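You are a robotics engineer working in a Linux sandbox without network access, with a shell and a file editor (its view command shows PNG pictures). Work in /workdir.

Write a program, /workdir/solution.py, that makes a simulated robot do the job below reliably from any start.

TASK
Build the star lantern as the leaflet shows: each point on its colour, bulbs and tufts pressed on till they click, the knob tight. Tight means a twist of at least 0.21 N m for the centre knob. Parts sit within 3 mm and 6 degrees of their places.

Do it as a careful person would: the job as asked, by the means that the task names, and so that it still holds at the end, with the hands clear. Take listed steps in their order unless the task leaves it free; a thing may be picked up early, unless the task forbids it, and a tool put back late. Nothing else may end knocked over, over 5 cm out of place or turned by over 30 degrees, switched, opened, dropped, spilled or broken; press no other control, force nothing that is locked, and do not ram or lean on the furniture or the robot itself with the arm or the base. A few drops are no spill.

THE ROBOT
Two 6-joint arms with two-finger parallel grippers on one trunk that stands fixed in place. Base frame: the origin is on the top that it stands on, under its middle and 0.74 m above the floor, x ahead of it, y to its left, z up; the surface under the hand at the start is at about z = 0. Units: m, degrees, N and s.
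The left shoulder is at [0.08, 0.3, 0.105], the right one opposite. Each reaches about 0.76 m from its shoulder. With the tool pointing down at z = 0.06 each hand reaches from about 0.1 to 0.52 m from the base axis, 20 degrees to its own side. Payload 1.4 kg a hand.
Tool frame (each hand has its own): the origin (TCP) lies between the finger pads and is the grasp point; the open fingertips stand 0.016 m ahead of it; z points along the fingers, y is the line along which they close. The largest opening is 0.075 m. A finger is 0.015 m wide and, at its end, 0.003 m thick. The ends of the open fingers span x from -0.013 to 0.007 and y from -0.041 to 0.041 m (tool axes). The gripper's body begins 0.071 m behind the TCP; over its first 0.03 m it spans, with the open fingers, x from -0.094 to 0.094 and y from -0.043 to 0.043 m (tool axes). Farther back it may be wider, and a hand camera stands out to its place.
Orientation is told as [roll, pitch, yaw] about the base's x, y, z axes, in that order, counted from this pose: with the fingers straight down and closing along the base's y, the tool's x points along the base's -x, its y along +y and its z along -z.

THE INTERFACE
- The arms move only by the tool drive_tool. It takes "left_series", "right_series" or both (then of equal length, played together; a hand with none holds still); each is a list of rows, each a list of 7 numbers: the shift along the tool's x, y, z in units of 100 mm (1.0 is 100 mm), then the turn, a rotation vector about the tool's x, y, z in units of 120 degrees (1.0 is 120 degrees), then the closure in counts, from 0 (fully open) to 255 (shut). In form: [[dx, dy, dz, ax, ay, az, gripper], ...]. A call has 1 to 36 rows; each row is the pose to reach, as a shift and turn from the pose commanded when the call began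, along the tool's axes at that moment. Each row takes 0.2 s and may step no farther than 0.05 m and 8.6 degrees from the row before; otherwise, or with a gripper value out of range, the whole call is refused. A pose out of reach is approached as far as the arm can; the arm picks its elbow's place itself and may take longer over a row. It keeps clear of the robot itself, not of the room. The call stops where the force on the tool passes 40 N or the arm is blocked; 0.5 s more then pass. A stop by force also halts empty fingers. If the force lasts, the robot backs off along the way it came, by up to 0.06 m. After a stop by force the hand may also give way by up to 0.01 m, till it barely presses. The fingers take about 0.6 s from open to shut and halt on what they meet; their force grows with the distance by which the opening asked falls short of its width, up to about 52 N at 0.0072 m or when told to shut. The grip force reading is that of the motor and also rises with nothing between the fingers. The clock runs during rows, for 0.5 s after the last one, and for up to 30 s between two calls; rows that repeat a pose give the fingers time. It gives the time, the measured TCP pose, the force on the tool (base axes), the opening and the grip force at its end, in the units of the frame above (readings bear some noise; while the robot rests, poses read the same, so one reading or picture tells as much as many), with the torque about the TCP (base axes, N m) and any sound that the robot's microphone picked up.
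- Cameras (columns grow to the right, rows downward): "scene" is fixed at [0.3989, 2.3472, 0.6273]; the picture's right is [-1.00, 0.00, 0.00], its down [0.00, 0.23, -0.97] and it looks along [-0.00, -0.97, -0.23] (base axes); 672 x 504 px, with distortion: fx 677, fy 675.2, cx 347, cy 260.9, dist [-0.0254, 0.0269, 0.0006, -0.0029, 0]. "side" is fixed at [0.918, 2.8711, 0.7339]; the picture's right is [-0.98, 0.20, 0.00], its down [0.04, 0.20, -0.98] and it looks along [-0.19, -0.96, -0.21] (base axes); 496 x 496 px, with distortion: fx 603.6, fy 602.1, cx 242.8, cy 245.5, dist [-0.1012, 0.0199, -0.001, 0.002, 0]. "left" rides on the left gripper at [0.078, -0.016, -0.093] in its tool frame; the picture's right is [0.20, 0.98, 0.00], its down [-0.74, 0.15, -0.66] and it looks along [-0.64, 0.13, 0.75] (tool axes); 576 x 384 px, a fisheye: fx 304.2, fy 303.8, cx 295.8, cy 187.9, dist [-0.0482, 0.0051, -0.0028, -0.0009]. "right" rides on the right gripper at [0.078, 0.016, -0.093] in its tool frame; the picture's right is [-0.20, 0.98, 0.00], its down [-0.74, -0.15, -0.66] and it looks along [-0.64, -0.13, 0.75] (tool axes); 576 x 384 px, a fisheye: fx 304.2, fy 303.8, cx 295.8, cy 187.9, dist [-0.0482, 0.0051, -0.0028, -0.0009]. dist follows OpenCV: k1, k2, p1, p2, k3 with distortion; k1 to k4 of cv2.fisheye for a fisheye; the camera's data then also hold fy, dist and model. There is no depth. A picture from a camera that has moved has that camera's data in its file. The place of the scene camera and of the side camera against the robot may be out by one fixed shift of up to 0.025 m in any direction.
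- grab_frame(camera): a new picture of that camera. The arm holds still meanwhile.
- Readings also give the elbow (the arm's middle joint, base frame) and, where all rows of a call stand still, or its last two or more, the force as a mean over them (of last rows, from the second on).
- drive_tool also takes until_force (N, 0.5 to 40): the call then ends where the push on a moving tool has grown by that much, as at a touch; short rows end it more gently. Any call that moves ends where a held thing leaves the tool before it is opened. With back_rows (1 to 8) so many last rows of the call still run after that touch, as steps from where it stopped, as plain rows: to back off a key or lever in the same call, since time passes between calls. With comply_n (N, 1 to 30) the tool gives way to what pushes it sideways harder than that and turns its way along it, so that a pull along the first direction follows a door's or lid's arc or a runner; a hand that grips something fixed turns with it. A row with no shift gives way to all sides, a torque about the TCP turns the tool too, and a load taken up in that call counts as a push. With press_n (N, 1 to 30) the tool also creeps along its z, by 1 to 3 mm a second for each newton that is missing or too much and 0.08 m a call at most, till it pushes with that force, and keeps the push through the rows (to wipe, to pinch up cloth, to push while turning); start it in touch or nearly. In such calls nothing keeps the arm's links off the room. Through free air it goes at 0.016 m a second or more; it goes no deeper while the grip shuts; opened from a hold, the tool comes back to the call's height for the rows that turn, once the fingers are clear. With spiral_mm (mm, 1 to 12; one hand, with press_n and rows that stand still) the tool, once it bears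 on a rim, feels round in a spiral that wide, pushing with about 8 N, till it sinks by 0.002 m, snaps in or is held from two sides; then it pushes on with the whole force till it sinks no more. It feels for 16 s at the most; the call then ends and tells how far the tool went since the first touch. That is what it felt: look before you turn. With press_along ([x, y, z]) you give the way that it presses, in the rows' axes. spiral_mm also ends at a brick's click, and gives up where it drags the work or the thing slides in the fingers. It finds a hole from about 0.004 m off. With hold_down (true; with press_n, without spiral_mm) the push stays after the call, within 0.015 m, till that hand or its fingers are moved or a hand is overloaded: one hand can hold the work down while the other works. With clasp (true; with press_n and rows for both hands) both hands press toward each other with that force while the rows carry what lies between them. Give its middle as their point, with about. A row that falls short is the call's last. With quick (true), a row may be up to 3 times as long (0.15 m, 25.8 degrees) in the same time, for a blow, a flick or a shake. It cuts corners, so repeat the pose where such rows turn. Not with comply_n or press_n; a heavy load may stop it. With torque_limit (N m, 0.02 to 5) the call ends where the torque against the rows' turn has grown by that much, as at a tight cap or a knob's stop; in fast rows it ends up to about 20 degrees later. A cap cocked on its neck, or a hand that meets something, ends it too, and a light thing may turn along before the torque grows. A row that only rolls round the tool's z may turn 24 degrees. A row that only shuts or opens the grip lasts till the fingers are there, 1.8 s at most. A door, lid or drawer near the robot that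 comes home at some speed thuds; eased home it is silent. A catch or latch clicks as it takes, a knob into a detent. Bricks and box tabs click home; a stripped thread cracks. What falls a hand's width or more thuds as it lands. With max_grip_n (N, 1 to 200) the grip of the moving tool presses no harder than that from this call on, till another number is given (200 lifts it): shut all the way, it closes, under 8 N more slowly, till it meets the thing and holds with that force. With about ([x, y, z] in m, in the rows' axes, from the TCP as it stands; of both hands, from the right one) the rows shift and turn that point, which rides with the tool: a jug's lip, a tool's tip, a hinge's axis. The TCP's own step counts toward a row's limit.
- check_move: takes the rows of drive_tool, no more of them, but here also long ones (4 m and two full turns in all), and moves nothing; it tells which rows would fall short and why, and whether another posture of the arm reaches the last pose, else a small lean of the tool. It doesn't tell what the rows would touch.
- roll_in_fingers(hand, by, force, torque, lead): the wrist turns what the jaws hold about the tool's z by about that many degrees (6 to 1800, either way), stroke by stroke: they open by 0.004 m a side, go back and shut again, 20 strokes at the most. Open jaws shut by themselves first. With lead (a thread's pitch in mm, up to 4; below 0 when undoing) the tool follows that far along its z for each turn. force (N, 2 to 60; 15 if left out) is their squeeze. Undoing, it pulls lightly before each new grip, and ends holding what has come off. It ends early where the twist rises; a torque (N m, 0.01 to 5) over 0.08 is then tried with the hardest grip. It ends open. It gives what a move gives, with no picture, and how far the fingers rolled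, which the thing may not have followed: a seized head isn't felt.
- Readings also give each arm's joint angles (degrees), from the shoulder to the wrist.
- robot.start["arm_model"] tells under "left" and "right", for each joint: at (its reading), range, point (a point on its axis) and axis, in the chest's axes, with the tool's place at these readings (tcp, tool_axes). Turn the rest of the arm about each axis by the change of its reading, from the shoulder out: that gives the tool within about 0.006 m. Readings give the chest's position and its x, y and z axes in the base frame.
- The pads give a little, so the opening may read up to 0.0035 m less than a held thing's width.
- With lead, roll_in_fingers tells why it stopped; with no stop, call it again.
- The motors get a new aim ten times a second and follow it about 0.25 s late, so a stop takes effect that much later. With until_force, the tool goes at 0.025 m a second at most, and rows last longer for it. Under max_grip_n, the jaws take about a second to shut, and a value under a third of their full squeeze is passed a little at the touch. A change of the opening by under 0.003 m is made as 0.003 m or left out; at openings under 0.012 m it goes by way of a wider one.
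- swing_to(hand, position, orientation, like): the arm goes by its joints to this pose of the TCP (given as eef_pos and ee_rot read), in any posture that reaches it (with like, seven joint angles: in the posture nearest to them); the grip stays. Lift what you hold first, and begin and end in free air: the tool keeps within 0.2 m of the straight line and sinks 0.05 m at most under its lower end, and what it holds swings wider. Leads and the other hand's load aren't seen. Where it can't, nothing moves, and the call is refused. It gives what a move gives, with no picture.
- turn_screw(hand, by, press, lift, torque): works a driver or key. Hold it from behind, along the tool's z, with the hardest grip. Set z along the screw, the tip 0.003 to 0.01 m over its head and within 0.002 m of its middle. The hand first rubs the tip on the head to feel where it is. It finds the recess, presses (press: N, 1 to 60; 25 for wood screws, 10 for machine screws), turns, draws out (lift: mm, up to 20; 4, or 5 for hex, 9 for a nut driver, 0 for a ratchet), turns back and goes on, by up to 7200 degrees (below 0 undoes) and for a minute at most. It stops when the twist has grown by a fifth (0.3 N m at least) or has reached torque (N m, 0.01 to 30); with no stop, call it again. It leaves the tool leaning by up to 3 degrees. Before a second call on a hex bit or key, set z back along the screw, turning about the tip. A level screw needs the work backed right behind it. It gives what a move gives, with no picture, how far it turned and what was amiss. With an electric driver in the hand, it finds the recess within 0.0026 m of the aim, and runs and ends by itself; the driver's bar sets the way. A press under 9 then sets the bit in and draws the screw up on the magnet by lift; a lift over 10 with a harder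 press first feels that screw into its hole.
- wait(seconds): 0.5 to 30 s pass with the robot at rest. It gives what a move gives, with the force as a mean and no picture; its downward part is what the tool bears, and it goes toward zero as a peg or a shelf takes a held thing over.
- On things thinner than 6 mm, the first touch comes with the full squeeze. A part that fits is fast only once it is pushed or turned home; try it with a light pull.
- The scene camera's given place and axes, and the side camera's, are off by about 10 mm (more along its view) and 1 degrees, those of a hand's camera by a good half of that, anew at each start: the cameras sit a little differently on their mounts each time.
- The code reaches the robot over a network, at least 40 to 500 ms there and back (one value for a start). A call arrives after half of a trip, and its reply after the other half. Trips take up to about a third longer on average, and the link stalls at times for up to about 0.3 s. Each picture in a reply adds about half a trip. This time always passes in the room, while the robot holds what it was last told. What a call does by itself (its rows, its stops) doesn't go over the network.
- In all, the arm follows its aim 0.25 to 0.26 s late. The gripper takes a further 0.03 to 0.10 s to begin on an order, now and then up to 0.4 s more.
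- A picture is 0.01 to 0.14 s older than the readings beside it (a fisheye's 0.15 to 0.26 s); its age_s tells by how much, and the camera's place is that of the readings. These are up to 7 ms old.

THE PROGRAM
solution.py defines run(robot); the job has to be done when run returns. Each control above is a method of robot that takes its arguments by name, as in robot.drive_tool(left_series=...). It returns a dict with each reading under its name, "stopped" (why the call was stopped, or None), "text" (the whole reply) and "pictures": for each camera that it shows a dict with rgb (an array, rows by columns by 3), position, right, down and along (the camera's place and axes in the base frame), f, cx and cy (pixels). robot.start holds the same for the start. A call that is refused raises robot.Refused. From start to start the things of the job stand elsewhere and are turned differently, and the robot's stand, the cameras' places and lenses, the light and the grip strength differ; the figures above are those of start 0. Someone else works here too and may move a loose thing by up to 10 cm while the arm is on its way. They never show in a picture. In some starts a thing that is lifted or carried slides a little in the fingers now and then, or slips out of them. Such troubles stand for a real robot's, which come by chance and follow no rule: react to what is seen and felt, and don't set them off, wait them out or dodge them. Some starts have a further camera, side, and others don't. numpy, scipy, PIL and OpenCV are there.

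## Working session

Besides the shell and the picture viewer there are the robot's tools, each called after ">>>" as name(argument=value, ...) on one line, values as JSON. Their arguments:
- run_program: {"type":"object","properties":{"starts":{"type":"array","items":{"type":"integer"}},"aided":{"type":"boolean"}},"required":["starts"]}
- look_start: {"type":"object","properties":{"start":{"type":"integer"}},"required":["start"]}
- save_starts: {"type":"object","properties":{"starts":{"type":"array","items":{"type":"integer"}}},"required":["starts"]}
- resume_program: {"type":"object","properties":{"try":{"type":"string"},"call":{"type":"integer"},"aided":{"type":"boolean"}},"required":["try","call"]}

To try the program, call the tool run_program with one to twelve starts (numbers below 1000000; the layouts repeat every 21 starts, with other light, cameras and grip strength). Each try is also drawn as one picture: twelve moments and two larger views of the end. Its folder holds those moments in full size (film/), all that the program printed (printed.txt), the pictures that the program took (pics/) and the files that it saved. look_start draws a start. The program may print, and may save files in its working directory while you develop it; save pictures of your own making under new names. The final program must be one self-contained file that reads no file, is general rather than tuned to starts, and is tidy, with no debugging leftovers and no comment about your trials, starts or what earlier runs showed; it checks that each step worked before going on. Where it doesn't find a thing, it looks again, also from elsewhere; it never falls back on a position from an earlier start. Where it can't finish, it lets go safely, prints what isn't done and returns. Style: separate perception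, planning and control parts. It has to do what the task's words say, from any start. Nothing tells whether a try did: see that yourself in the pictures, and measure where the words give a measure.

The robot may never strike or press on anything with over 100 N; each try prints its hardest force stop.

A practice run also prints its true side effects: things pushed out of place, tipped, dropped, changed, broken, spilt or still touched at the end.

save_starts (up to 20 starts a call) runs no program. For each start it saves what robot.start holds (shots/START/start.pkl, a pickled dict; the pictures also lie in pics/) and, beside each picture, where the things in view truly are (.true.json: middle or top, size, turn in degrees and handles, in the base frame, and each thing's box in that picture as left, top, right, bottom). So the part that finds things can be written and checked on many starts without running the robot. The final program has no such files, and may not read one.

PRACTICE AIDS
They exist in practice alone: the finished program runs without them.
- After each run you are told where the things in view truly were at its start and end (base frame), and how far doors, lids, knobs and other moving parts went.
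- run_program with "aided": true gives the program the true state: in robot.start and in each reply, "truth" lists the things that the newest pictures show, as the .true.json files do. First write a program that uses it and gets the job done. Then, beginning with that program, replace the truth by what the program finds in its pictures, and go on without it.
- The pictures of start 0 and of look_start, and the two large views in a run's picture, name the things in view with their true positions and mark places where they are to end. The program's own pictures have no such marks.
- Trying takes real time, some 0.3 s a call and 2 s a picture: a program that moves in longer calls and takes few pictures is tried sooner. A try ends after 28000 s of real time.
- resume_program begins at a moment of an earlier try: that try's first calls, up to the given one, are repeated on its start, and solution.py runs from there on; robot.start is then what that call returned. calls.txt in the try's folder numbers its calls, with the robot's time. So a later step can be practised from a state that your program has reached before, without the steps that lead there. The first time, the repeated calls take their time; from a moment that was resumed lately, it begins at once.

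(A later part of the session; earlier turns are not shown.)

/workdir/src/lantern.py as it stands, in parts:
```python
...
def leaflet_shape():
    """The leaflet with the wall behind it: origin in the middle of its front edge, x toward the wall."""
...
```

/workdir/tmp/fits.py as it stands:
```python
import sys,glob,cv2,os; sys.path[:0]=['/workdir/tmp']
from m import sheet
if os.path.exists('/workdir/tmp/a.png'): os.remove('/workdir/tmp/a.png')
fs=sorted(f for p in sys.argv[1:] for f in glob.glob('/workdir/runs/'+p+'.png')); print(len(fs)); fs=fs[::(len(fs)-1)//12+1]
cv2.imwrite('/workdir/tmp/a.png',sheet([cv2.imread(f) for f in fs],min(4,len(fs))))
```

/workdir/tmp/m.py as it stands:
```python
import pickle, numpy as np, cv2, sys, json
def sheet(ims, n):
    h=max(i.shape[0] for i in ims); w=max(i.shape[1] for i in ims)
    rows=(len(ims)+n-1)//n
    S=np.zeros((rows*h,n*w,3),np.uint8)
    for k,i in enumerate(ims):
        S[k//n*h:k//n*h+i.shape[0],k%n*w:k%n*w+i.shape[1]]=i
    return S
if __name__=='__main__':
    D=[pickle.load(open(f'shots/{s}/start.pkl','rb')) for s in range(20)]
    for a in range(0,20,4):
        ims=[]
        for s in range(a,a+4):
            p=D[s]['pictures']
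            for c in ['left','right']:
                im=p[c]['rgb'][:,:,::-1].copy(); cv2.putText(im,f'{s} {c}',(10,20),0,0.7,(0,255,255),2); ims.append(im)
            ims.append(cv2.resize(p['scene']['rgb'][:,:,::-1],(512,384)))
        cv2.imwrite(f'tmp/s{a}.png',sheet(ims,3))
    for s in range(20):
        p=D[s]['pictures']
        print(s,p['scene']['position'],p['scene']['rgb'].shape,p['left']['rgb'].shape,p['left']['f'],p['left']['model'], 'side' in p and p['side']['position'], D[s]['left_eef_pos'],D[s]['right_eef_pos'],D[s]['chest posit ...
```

View /workdir/runs/027_start2/film.png

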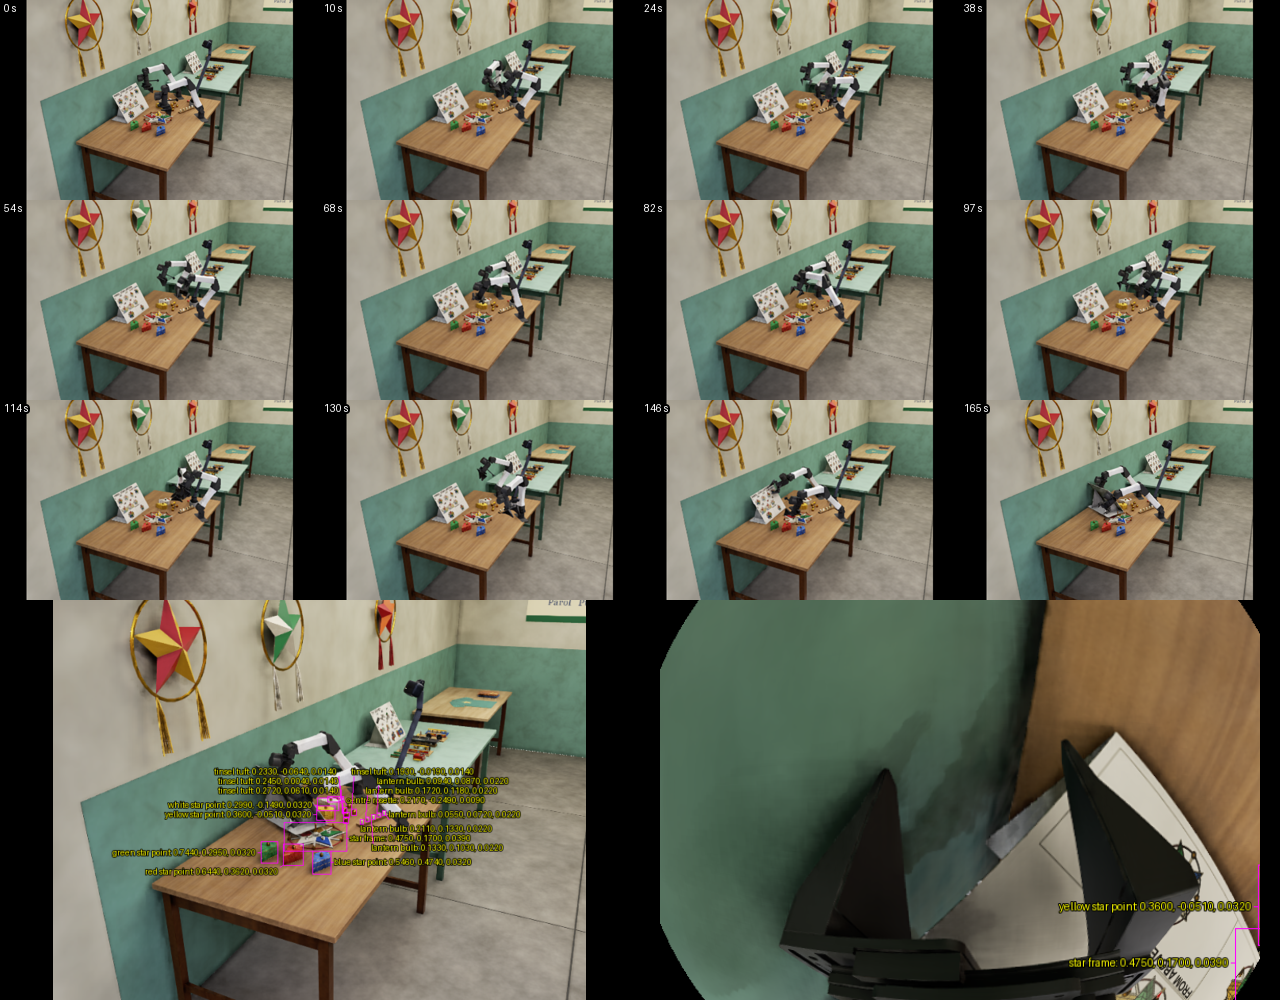

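```bash
cd /workdir && python -c "
import sys; sys.path[:0]=['src']
from devkit import *
print(150*leaflet_shape().radius, len(leaflet_shape().lines[0][0]))"; grep -v "good1\|trim\|miss" runs/027_start5/log.txt | cut -c1-150 | sed -n '18,150p'
```

```text
229.4558781116753 122
   find white point 24 views  True
   find blue point 24 views  False
   find green point 24 views  True
   find yellow point 24 views  True
   find rosette 24 views  True
   find knob 24 views  True
   find tuft 24 views  True
   find bulb 24 views  False
   find red point 24 views  True
   find blue point 24 views  True
   find bulb 24 views  True
SURVEY red  3, whit 3, blue 2, gree 3, yell 3, rose 5, knob 999, tuft 2, tuft 2, tuft 1, tuft 3, tuft 4, bulb 3, bulb 2, bulb 3, bulb 423, bulb 42
checkpoint 79 left 18 cpu 35
  == bulb left cost 0.90 pitch 10 [ 0.1  -0.08]  @79
  grip off [ 0.35 -0.2   0.53  0.45 -0.01  0.09] 
  opening 0.0170 25.80 
  held [ 0.2   0.12  0.51  0.03 -0.41  0.  ] 
  seat bulb [-0.85  0.39 13.47  0.16  0.33 -0.  ]
  dipped bulb [-0.31  0.22  7.11  0.33  1.4  -0.  ]
  seat bulb [-0.2   0.15  0.97  0.61  2.41 -0.  ]
  pressed 10 0 [-1.3, 0.3, 10.0] 
  pressed 16 0 [1.4, 0.2, 17.3] 
    heard: snap @133
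  pressed 22 1 [2.1, -0.5, 22.7] 
  seat bulb [-0.3   0.53 -0.41  0.67  2.54 -0.  ]
checkpoint 138 left 17 cpu 39
  == bulb left cost 1.00 pitch 20 [0.54 0.24]  @138
   fit #140 bulb good0 m0.19 t0.49 n47 [-6.89 14.12 -4.45  3.    1.25  0.8 ]
   fit #142 bulb good0 m0.19 t0.49 n47 [-6.11 16.96  5.62  2.    0.5   0.34]
  !! TROUBLE the bulb is not where it was @142
   find bulb 3 views [array([0.61, 0.26])] False
   find bulb 6 views [array([0.61, 0.26])] False
   find bulb 12 views  True
  == bulb left cost 0.80 pitch 10 [0.15 0.08]  @180
  grip off [-0.31 -0.13  1.37  0.19  0.25  0.06] 
  opening 0.0170 26.90 
  held [ 0.17  0.04  1.44 -0.02 -0.32  0.01] 
  seat bulb [-1.1   0.98 13.91  0.14  0.04 -0.  ]
  dipped bulb [-0.66  0.5   7.54  0.11  1.09 -0.  ]
  seat bulb [ 0.28  0.56  0.88  0.44  1.99 -0.  ]
  pressed 10 0 [0.3, -0.6, 10.3] 
  pressed 16 0 [0.1, 0.6, 15.2] 
    heard: snap @214
  pressed 22 1 [2.5, -0.2, 23.8] 
  seat bulb [-0.36  0.65 -0.58  0.47  2.13 -0.  ]
checkpoint 219 left 16 cpu 54
  == bulb left cost 0.90 pitch 10 [ 0.11 -0.04]  @219
  grip off [ 0.14 -0.11  0.61  0.52  0.04  0.7 ] 
  opening 0.0170 27.70 
  held [ 0.4   0.06  0.67  0.21 -0.52  0.6 ] 
  seat bulb [-1.61  0.83 12.88  0.19  0.26  0.  ]
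  dipped bulb [-0.53 -0.08  7.29  0.17  0.67  0.  ]
  seat bulb [0.2  0.21 1.81 0.26 1.19 0.  ]
  pressed 10 0 [0.6, -0.6, 9.8] 
  pressed 16 0 [1.9, -0.1, 17.3] 
  pressed 22 0 [-1.3, -0.2, 23.4] 
    heard: snap @247
  pressed 27 1 [-2.9, 0.9, 26.8] 
  seat bulb [0.08 0.3  0.36 0.26 1.32 0.  ]
checkpoint 252 left 15 cpu 56
  == bulb left cost 3.80 pitch 35 [0.61 0.26]  @252
   fit #254 bulb good0 m0.31 t0.86 n26 [ 0.69 -0.41  2.44  0.05 -0.07 -0.53]
   fit #256 bulb good0 m0.00 t0.70 n0 [0. 0. 0. 0. 0. 0.]
  !! TROUBLE the bulb is not where it was @256
   find bulb 3 views [] False
   find bulb 6 views [array([0.61, 0.34])] False
   find bulb 12 views  True
  == bulb left cost 0.80 pitch 10 [0.12 0.  ]  @294
  grip off [ 0.05 -1.13  0.94  0.1   0.04  0.44] 
  opening 0.0170 27.90 
  held [ 1.34  0.05  0.76  0.08 -0.07  0.33] 
  seat bulb [-1.08 -0.05 12.87  0.1   0.34 -0.  ]
  dipped bulb [-0.1  -0.12  7.13  0.13  0.69 -0.  ]
  seat bulb [ 0.49  0.12  0.94  0.24  1.39 -0.  ]
  pressed 10 0 [-0.3, 0.2, 9.4] 
  pressed 16 0 [2.0, 0.4, 17.9] 
  pressed 22 0 [-1.2, 0.6, 22.2] 
    heard: snap @341
  pressed 27 1 [-1.6, -0.3, 25.2] 
  seat bulb [ 0.44  0.11 -0.38  0.24  1.47 -0.  ]
checkpoint 346 left 14 cpu 69
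  == bulb left cost 1.80 pitch 35 [0.61 0.34]  @346
   fit #348 bulb good0 m0.43 t0.96 n47 [1.18 0.39 0.89 0.22 0.82 2.99]
   fit #350 bulb good0 m0.00 t0.70 n0 [0. 0. 0. 0. 0. 0.]
  !! TROUBLE the bulb is not where it was @350
   find bulb 3 views [] False
   find bulb 6 views [] False
   find bulb 12 views  False
   find bulb 20 views  True
  == bulb left cost 0.80 pitch 10 [0.14 0.04]  @408
  grip off [-0.3  -0.24 -0.03  0.08 -0.09  0.29] 
  opening 0.0170 27.60 
  held [ 0.33  0.04 -0.01  0.15 -0.04  0.23] 
  seat bulb [-1.56  0.23 12.9  -0.    0.47  0.  ]
  dipped bulb [-0.4  -0.18  7.39  0.18  0.64 -0.  ]
  seat bulb [-0.75 -0.05  3.22  0.19  1.16 -0.  ]
  pressed 10 0 [-0.3, 0.6, 10.8] 
  pressed 16 0 [1.9, -0.3, 18.1] 
  pressed 22 0 [0.1, -1.0, 23.0] 
    heard: snap @436
  pressed 27 1 [0.9, -0.5, 28.5] 
  seat bulb [-0.67 -0.03  2.03  0.27  1.32 -0.  ]
checkpoint 441 left 13 cpu 88
  == yellow point left cost 0.90 pitch 20 [0.44 0.07]  @441
  grip off [ 0.24  0.23  2.24 -0.06 -0.01  0.06] 
  opening 0.0146 43.20 
  held [ 0.56 -0.05  1.96  0.11  0.05 -0.08] 
  seat point [-0.9  -0.33 52.77 -0.35  0.45 -0.21]
  seat point [-1.75 -2.37  7.86 -0.58  0.28  0.22]
  dipped point [-0.88 -0.44  3.23 -0.67  0.53  0.19]
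  seat point [-0.41 -0.49 -0.02 -0.98  0.55  0.18]
   TRUTH yellow star point [0.379, 0.201, 0.038] -74.0 tilt 0 [0.006, 0.069]
  seat point [-0.49  0.23 -0.01 -0.73  0.56 -0.15]
  released True 
checkpoint 472 left 12 cpu 89
  == red point left cost 0.40 pitch 15 [0.33 0.59]  @472
  grip off [-0.56  0.48  0.49 -0.42  0.34  0.02] 
  opening 0.0146 43.30 
  held [-0.   -0.16  0.26  0.37 -0.3   0.39] 
  seat point [-2.09 -0.6  50.55 -0.17  0.51  0.17]
  seat point [-3.19 -0.86  7.7  -0.15  0.55 -0.03]
  dipped point [-1.65 -0.1   2.4  -0.25  0.99 -0.04]
  seat point [-0.65  0.13  1.94 -0.23  0.88 -0.02]
  seat point [ 1.06  0.15  1.9  -0.21  0.58 -0.19]
  released True 
checkpoint 500 left 11 cpu 92
  == white point left cost 2.00 pitch 40 [ 0.49 -0.06]  @500
  grip off [ 0.77  0.55 -1.25  0.18  0.18  0.16] 
  opening 0.0146 42.30 
  held [-0.4   0.21 -1.22  0.12  0.19  0.2 ] 
   fit #522 frame good0 m0.00 t0.70 n0 [0. 0. 0. 0. 0. 0.]
   fit #524 frame good0 m0.00 t0.70 n0 [0. 0. 0. 0. 0. 0.]
  !! TROUBLE the frame is not where it was @524
```

```bash
cd /workdir && ls runs/027_start5/fit_* | wc -l; python tmp/fits.py '027_start5/fit_0[0-4]*' '027_start5/fit_05[0-3]*'
```

```text
26
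11
```

View /workdir/tmp/a.png

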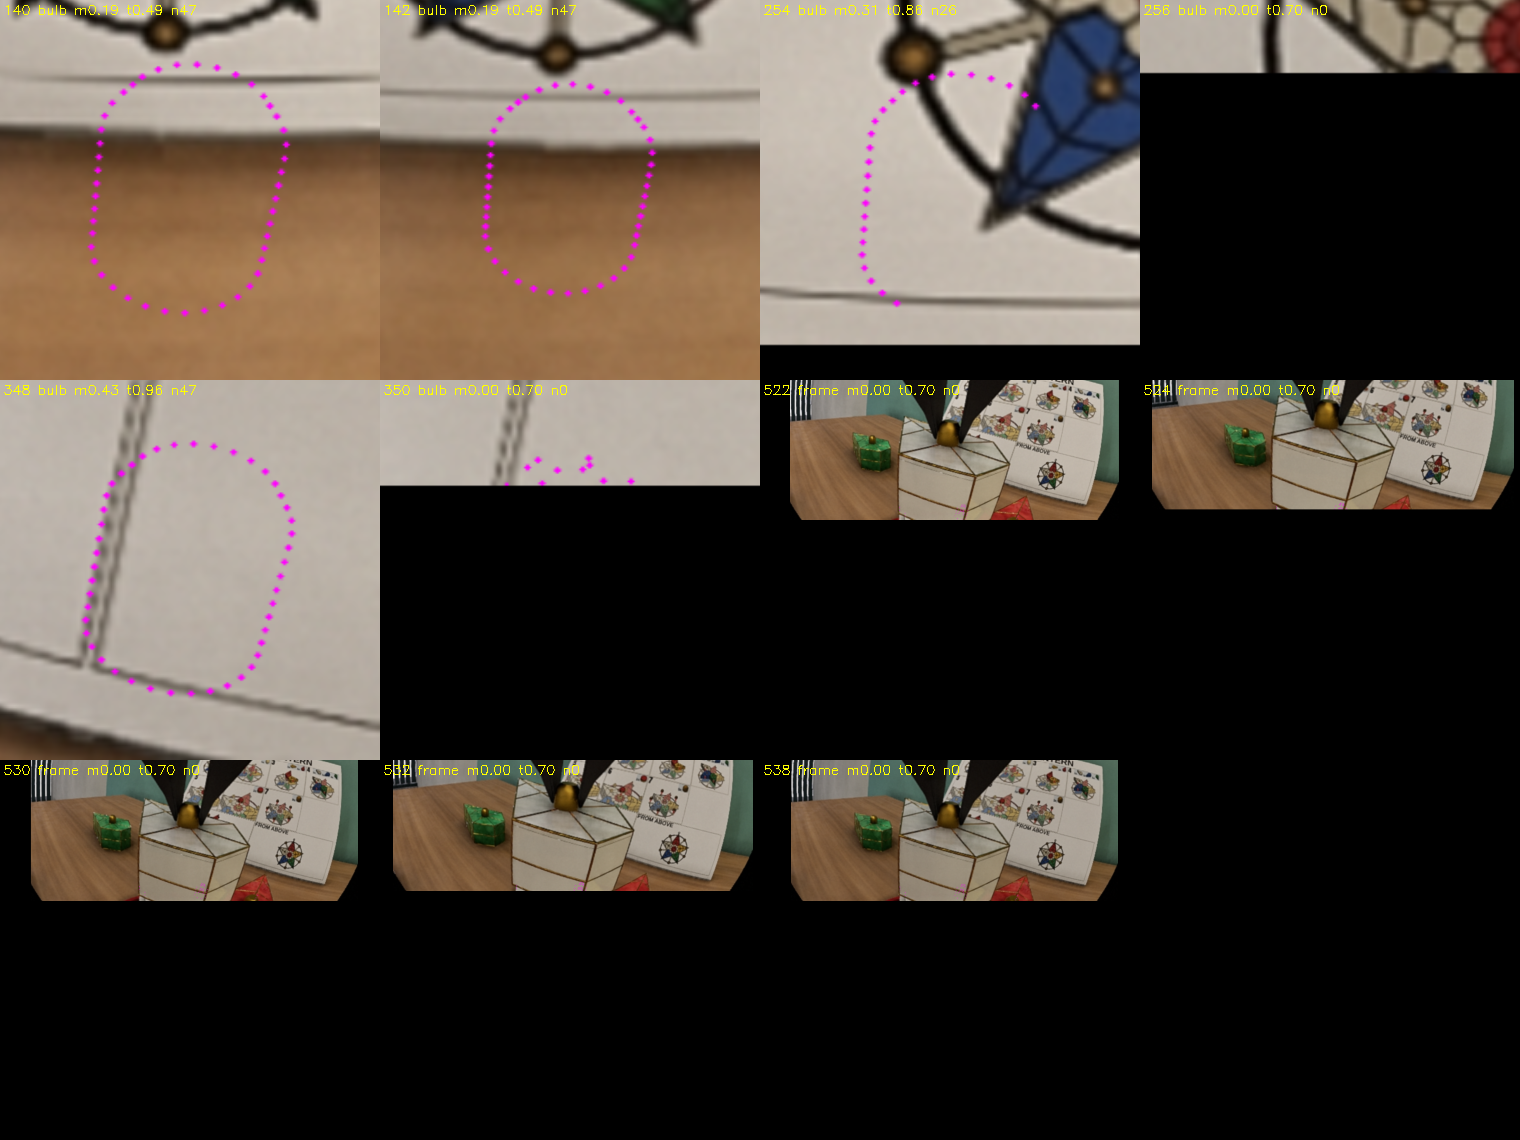

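```bash
cd /workdir && wc -l parts/*.py src/devkit.py && cat parts/10_geometry.py parts/20_shapes.py
```

```text
   144 parts/10_geometry.py
   251 parts/20_shapes.py
   107 parts/30_vision.py
   413 parts/40_world.py
   138 parts/45_search.py
   131 parts/50_room.py
    40 parts/52_views.py
   143 parts/55_grips.py
   195 parts/60_control.py
    71 parts/65_rig.py
   120 parts/67_survey.py
   229 parts/68_skills.py
   154 parts/70_task.py
   107 src/devkit.py
  2243 total
import itertools
from contextlib import suppress
from functools import cached_property

import cv2
import numpy as np
from scipy.sparse.csgraph import dijkstra
from scipy.spatial import ConvexHull
from scipy.spatial.transform import Rotation

# =============================================================================
# Geometry and kinematics (metres, radians; poses are 4 x 4 matrices)
# =============================================================================

MM = 1e-3
DEG = np.pi / 180
UP = np.array([0.0, 0.0, 1.0])


def unit(v):
    return v / (np.linalg.norm(v, axis=-1, keepdims=True) + 1e-12)


def wrap(angle):
    return (angle + np.pi) % (2 * np.pi) - np.pi


def turn(axis, angle):
    """Rotation matrices about the x (0), y (1) or z (2) axis."""
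    angle = np.asarray(angle, float)
    i, j = (axis + 1) % 3, (axis + 2) % 3
    rot = np.zeros(angle.shape + (3, 3))
    rot[..., axis, axis] = 1
    rot[..., i, i] = rot[..., j, j] = np.cos(angle)
    rot[..., j, i] = np.sin(angle)
    rot[..., i, j] = -np.sin(angle)
    return rot


def pose(place=(0, 0, 0), rot=np.eye(3)):
    place, rot = np.asarray(place, float), np.asarray(rot, float)
    out = np.zeros(np.broadcast_shapes(place.shape[:-1], rot.shape[:-2]) + (4, 4))
    out[..., :3, :3], out[..., :3, 3], out[..., 3, 3] = rot, place, 1
    return out


def flat_pose(x, y, yaw=0.0, z=0.0):
    return pose(np.stack(np.broadcast_arrays(x, y, z), -1), turn(2, yaw))


def inverse(a):
    rot = np.swapaxes(a[..., :3, :3], -1, -2)
    return pose(-(rot @ a[..., :3, 3:])[..., 0], rot)


def apply(a, points):
    """Points (n x 3) carried by one pose or by a stack of poses."""
    return points @ np.swapaxes(a[..., :3, :3], -1, -2) + a[..., None, :3, 3]


def shifted(a, shift):
    return pose(a[..., :3, 3] + shift, a[..., :3, :3])


def nudged(a, twist):
    """A pose shifted and turned about its own origin, along its parent's axes."""
    return pose(a[:3, 3] + twist[:3], Rotation.from_rotvec(twist[3:]).as_matrix() @ a[:3, :3])


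def difference(a, b):
    """The twist that nudges pose b into pose a."""
    return np.r_[a[:3, 3] - b[:3, 3], Rotation.from_matrix(a[:3, :3] @ b[:3, :3].T).as_rotvec()]


def yaw_of(a):
    return np.arctan2(a[..., 1, 0], a[..., 0, 0])


def bearing(v):
    return np.arctan2(v[..., 1], v[..., 0])


def lean_of(a):
    return np.arccos(np.clip(a[2, 2], -1, 1))


DOWN = np.diag([-1.0, 1.0, -1.0])


def tool_turn(heading, pitch, roll=0.0):
    """Tool axes for fingers that lean from straight down by pitch toward heading."""
    return turn(2, heading) @ turn(1, -np.asarray(pitch)) @ turn(2, roll) @ DOWN


class Chain:
    """Kinematics of one arm. Joint values count in the sense of the link axes."""

    LIFT, UPPER, FORE = np.array([0.02, 0, 0]), np.array([0, 0, 0.264]), np.array([-0.06, 0, 0.245])
    WRIST, TOOL = np.array([0, 0, 0.074]), np.array([0.044, 0, 0.1663])
    AXES = (2, 1, 1, 1, 0, 2)

    def __init__(self, side):
        self.side = side
        self.base = np.array([0.06, 0.3 * side, 0.105])
        self.sense = np.array([-side, 1, 1, 1, -side, -side])
        ends = np.array([[-148, -88, 2, -88, -88, -118], [173, 118, 175, 88, 88, 118]]) * DEG * self.sense
        self.low, self.high = ends.min(0), ends.max(0)

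    def links(self, q):
        """Places of shoulder, elbow, two wrist joints and tool; axes of the six links."""
        rots = list(itertools.accumulate((turn(a, q[..., i]) for i, a in enumerate(self.AXES)), np.matmul))
        steps = [rots[0] @ self.LIFT, rots[1] @ self.UPPER, rots[2] @ self.FORE, rots[3] @ self.WRIST, rots[5] @ self.TOOL]
        return self.base + np.cumsum(steps, axis=0), rots

    def tool(self, q):
        places, rots = self.links(q)
        return pose(places[-1], rots[-1])

    def jacobian(self, q, point=None):
        """Twist of a point that rides with the tool, per unit of each joint."""
        places, rots = self.links(q)
        axes = np.array([rot[:, a] for rot, a in zip(rots, self.AXES)])
        pivots = np.vstack([self.base, places[:4], places[3]])
        return np.vstack([np.cross(axes, (places[4] if point is None else point) - pivots).T, axes.T])

    def solve(self, tool, offset=0.0):
        """Joint values for tool poses, and the angle left to the nearest limit of motors that read less by offset."""
        rot = tool[..., :3, :3]
        wrist = tool[..., :3, 3] - rot @ self.TOOL - self.base
        q1 = bearing(wrist)
        rest = turn(2, -q1) @ rot
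        total = np.arctan2(rest[..., 0, 2], rest[..., 2, 2]) % (2 * np.pi)
        r = np.hypot(wrist[..., 0], wrist[..., 1]) - self.LIFT[0] - self.WRIST[2] * np.sin(total)
        z = wrist[..., 2] - self.WRIST[2] * np.cos(total)
        a, b = self.UPPER[2], np.linalg.norm(self.FORE)
        bend = np.arccos(np.clip((r * r + z * z - a * a - b * b) / (2 * a * b), -1, 1))
        q2 = np.arctan2(r, z) - np.arctan2(b * np.sin(bend), a + b * np.cos(bend))
        q3 = bend + np.arctan2(-self.FORE[0], self.FORE[2])
        q5 = -np.arcsin(np.clip(rest[..., 1, 2], -1, 1))
        q = np.stack([q1, q2, q3, wrap(total - q2 - q3), q5, np.arctan2(rest[..., 1, 0], rest[..., 1, 1])], -1)
        return q, np.minimum(np.minimum(q - offset - self.low, self.high - q + offset).min(-1) - DEG, bend / 3 - DEG)


CHAINS = {"left": Chain(1), "right": Chain(-1)}


# =============================================================================
# Models of the parts and of the hand
# =============================================================================

COLOURS = ("wood", "white", "red", "yellow", "green", "blue", "dark")
ARM_COLOURS = ("red", "white", "blue", "green", "yellow")


def circle(radius, z=0.0, count=24, centre=(0, 0)):
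    a = np.arange(count) * 2 * np.pi / count
    return np.c_[centre[0] + radius * np.cos(a), centre[1] + radius * np.sin(a), np.full(count, z)]


def lathe(profile, centre=(0, 0), count=24):
    """Points of a turned body; profile and centre are given in millimetres."""
    return np.vstack([circle(r, z, count, centre) for r, z in profile]) * MM


def level(outline, z):
    return np.c_[outline, np.full(len(outline), z)] * MM


def prism(outline, low, high):
    return np.vstack([level(outline, low), level(outline, high)])


def along(corners, spacing, closed=True):
    """Evenly spaced points on a polyline, and its direction at each."""
    corners = np.vstack([corners, corners[:1]]) if closed else np.asarray(corners)
    steps = np.diff(corners, axis=0)
    ends = np.r_[0, np.cumsum(np.linalg.norm(steps, axis=1))]
    count = max(int(ends[-1] / spacing), 1)
    at = (np.arange(count) + 0.5) * ends[-1] / count
    i = np.searchsorted(ends, at) - 1
    return corners[i] + unit(steps[i]) * (at - ends[i])[:, None], unit(steps[i])


def half_spaces(cloud):
    """The faces of a convex cloud as rows (normal, offset), negative inside."""
    return np.unique(ConvexHull(cloud).equations.round(6), axis=0)


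def outline(cloud, eye):
    """The corners of a convex cloud's silhouette, anticlockwise as the eye sees it."""
    rays = cloud - eye
    ahead = unit(rays.mean(0))
    across = unit(np.cross(ahead, np.roll(ahead, 1) * [1, -1, 1] + 0.01))
    flat = rays @ np.c_[across, np.cross(across, ahead)] / (rays @ ahead)[:, None]
    return cloud[cv2.convexHull((flat * 1000).astype(np.float32), returnPoints=False)[:, 0]]


class Shape:
    """What a thing looks like and what room it takes, in its own axes.

    crispness is the share of its edges that a picture has to bear out.
    """

    def __init__(self, spacing, round_about_z=False, crispness=0.55):
        self.spacing, self.round, self.crispness = spacing * MM, round_about_z, crispness
        self.bodies, self.faces, self.rounds, self.lines, self.spots, self.halo = [], [], [], [], [], []

    def solid(self, cloud):
        self.bodies.append(cloud)
        self.faces.append(half_spaces(cloud))

    def turned(self, profile, colour, centre=(0, 0), rims=()):
        """Adds a convex turned body that is seen by its silhouette and its rims."""
        self.solid(lathe(profile, centre, 8))
        self.rounds.append((lathe(profile, centre, 32), colour))
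        for rim in rims:
            self.line(lathe([rim], centre, 32), spacing=3 * MM)

    def line(self, corners, colour=None, closed=True, spacing=None):
        """Adds an edge; with a colour, that colour lies on its left."""
        self.lines.append((*along(corners, spacing or self.spacing, closed), colour))

    def paint(self, points, colour):
        self.spots.append((np.asarray(points), colour))

    def surround(self, points):
        """Adds places that show bare wood while the thing stands by itself."""
        self.halo.append((points, "wood"))

    @cached_property
    def corners(self):
        return np.vstack(self.bodies)

    @cached_property
    def radius(self):
        return np.hypot(*self.corners.T[:2]).max()

    @cached_property
    def extent(self):
        return np.linalg.norm(self.corners, axis=1).max()

    @cached_property
    def height(self):
        return self.corners[:, 2].max()

    def edges(self, eye):
        """Points, directions and inner colours of all edges, as seen from eye."""
        found = self.lines + [(*along(outline(cloud, eye), min(self.spacing, 3 * MM)), c) for cloud, c in self.rounds]
        inner = [np.full(len(p), COLOURS.index(c) if c else -1) for p, _, c in found]
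        return np.vstack([f[0] for f in found]), np.vstack([f[1] for f in found]), np.concatenate(inner)


def spun(points, angle):
    return np.asarray(points, float) @ turn(2, angle)[:2, :2].T


SOCKET_AT, STUD_AT = 66.0, 135.0
PLATE = [(137.2, 0), (57.4, 34.6), (26.4, 12.1), (26.4, -12.1), (57.4, -34.6)]


def frame_shape():
    """The star frame: origin under its post, x toward the red plate."""
    shape = Shape(6, crispness=0.62)
    for k, colour in enumerate(ARM_COLOURS):
        a = k * 72 * DEG
        plate, ray = spun(PLATE, a), spun([(60, -43.6), (157.1, 0), (60, 43.6), (0, 0)], a)
        shape.solid(prism(ray, 0, 6))
        shape.solid(prism(plate, 6, 12))
        shape.line(level(plate, 12), colour)
        shape.line(level(plate, 6))
        shape.line(level(ray[:3], 6), "white", closed=False)
        shape.line(level(ray[:3], 0), closed=False)
        shape.paint(level(spun([(38, 0), (55, 22), (55, -22), (80, 15), (80, -15), (95, 0), (115, 0)], a), 12), colour)
        socket, stud = spun((SOCKET_AT, 0), a), spun((STUD_AT, 0), a + 36 * DEG)
        shape.turned([(8.8, 12), (8.8, 24)], None, socket, rims=[(5.25, 24)])
        shape.turned([(9, 0), (9, 11.5)], None, stud)
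        shape.turned([(2.5, 11.5), (2.5, 22)], None, stud)
        spoke = spun([(80, -5), (124, -5), (124, 5), (80, 5)], a + 36 * DEG)
        shape.line(level(spoke[:2], 5), "white", closed=False)
        shape.line(level(spoke[2:], 5), "white", closed=False)
        shape.paint(level(spun([(70, 0), (90, 0), (110, 0)], a + 36 * DEG), 5), "white")
        shape.surround(level(spun([(112, -22), (112, 22)], a + 36 * DEG), 0))
    shape.turned([(14, 6), (14, 20)], None)
    shape.turned([(3.75, 20), (3.75, 78)], None)
    return shape


def around(angle, radius, height):
    """A place on the frame, facing outward."""
    return pose(rot=turn(2, angle * DEG)) @ pose(np.array([radius, 0, height]) * MM)


SEATS = {"bulb": [around(72 * k, SOCKET_AT, 14) for k in range(5)],
         "tuft": [around(72 * k + 36, STUD_AT, 11.5) for k in range(5)],
         "rosette": [around(0, 0, 53.8)], "knob": [around(0, 0, 70.8)],
         **{f"{colour} point": [around(72 * k, SOCKET_AT, 6)] for k, colour in enumerate(ARM_COLOURS)}}
POINT = [(80.8, 0), (-10.0, 39.1), (-44.0, 14.5), (-44.0, -14.5), (-10.0, -39.1)]
POINT_TOP = 47.8


def point_shape(colour):
    """A star point: origin under its grip, x toward its tip."""
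    shape = Shape(4, crispness=0.68)
    shape.solid(prism(POINT, 0, POINT_TOP))
    shape.rounds.append((prism(POINT, 0, POINT_TOP), colour))
    shape.line(level(POINT, POINT_TOP))
    shape.turned([(7.85, POINT_TOP), (7.85, 58.6), (5.2, 63.4)], None)
    shape.paint(along(level(np.array(POINT) * 0.75, POINT_TOP), 12 * MM)[0], colour)
    shape.paint(along(level(POINT, POINT_TOP * 0.25), 20 * MM)[0], colour)
    shape.surround(along(level(np.array(POINT) * 1.45, 0), 25 * MM)[0])
    return shape


def bulb_shape():
    """A bulb: origin at the end of its stem."""
    shape = Shape(2, True)
    shape.turned([(8.9, 10), (9, 27.4), (7.2, 30.6), (3.5, 32.6)], "white")
    shape.solid(lathe([(5, 0), (5, 10)], count=8))
    shape.paint(lathe([(9, 18), (9, 25), (5, 31.5)], count=6), "white")
    shape.surround(lathe([(21, 16)], count=12))
    return shape


def tuft_shape():
    shape = Shape(2.5, True)
    shape.turned([(12.5, 0.85), (14, 18.7), (11.1, 25.8), (2, 29.8)], "yellow")
    shape.paint(lathe([(13, 6), (13.7, 14), (11.5, 24), (5, 27.7)], count=6), "yellow")
    shape.surround(lathe([(27, 8)], count=12))
    return shape


def knob_shape():
    shape = Shape(2.5, True)
    shape.turned([(14.9, 0), (14.9, 8)], "yellow")
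    shape.turned([(14.9, 8), (14.9, 15), (7.9, 21.5)], "red")
    shape.paint(lathe([(12, 17.7), (5, 21.5)], count=8), "red")
    shape.paint(lathe([(14.9, 4)], count=8), "yellow")
    shape.surround(lathe([(27, 5)], count=12))
    return shape


def rosette_shape():
    shape = Shape(3, True)
    shape.solid(lathe([(44, 0), (44, 5.5)], count=12))
    shape.line(lathe([(26.8, 5.5)], count=48), "red")
    shape.turned([(13.85, 5.5), (13.85, 17)], "yellow", rims=[(4.35, 17)])
    shape.paint(lathe([(34, 5.5)], count=12), "white")
    shape.paint(lathe([(21, 5.5)], count=12), "red")
    shape.paint(lathe([(9, 17)], count=4), "yellow")
    shape.surround(lathe([(54, 0)], count=12))
    return shape


def leaflet_shape():
    """The leaflet with the wall behind it: origin in the middle of its front edge, x toward the wall."""
    shape = Shape(8)
    shape.solid(np.array([(x, y, z) for x, z in ((0, 0), (96, 265), (193, 0)) for y in (-210, 210)]) * MM)
    shape.solid(np.array(list(itertools.product((205, 300), (-1500, 1500), (0, 900)))) * MM)
    shape.line(np.array([(96, 210, 265), (0, 210, 0), (0, -210, 0), (96, -210, 265)]) * MM, "white", closed=False)
    shape.paint(along(np.array([(40, 200, 110), (4, 200, 11), (4, -200, 11), (40, -200, 110)]) * MM, 20 * MM, False)[0], "white")
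    shape.surround(along(level([(20, 230), (-18, 230), (-18, -230), (20, -230)], 0), 20 * MM, False)[0])
    return shape


def block_shape():
    shape = Shape(4)
    shape.solid(prism(list(itertools.product((-105, 105), (-17, 17))), 0, 16))
    return shape


# One finger as (x, distance outward from its pad, z) in the tool's axes.
FINGER = {"tip": (8.7, -0.35, 13.8), "nail": (6.6, 3.2, 13.0), "waist": (6.7, 7.55, -12.2), "heel": (6.7, 24.4, -52.4),
          "tip_back": (-7.0, -0.3, 13.5), "root_back": (-53.6, 2.4, -39.5), "root": (5.9, 3.1, -53.4)}
FINGER_SOLIDS = (
    [(8.7, -0.3, 13.8), (-7, -0.3, 13.5), (6.6, 3.2, 13), (-7, 3.2, 13), (7, 7.6, -12), (7.6, 1, -12), (-29.5, 1, -12), (-29.5, 6, -12)],
    [(7, 7.6, -12), (7.6, 1, -12), (-29.5, 1, -12), (-29.5, 6, -12), (7, 25, -53), (6, 3, -53), (-66, 3, -53), (-66, 25, -53)],
    list(itertools.product((8, -92), (3, 25), (-53, -72))),
)
PALM = np.array(list(itertools.product((10, -94), (-45, 45), (-59, -100)))) * MM


def hand_shape(opening, camera_y=0.0):
    """The fingers at an opening, with the edges that the hand's own camera sees."""
    shape = Shape(3)
    for side in (-1, 1):
        def place(points):
            return (np.array(points) * MM + [0, opening / 2, 0]) * [1, side, 1]
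        for cloud in FINGER_SOLIDS:
            shape.solid(place(cloud))
        gap = opening / 2 - side * camera_y
        inner = ["root_back", "tip_back"] if gap > 0.012 else ["root"] if gap < -0.006 else []
        corners = place([FINGER[name] for name in inner + ["tip", "nail", "waist", "heel"]])
        shape.line(corners[::-side], "dark", closed=False)
    shape.solid(PALM)
    return shape
```

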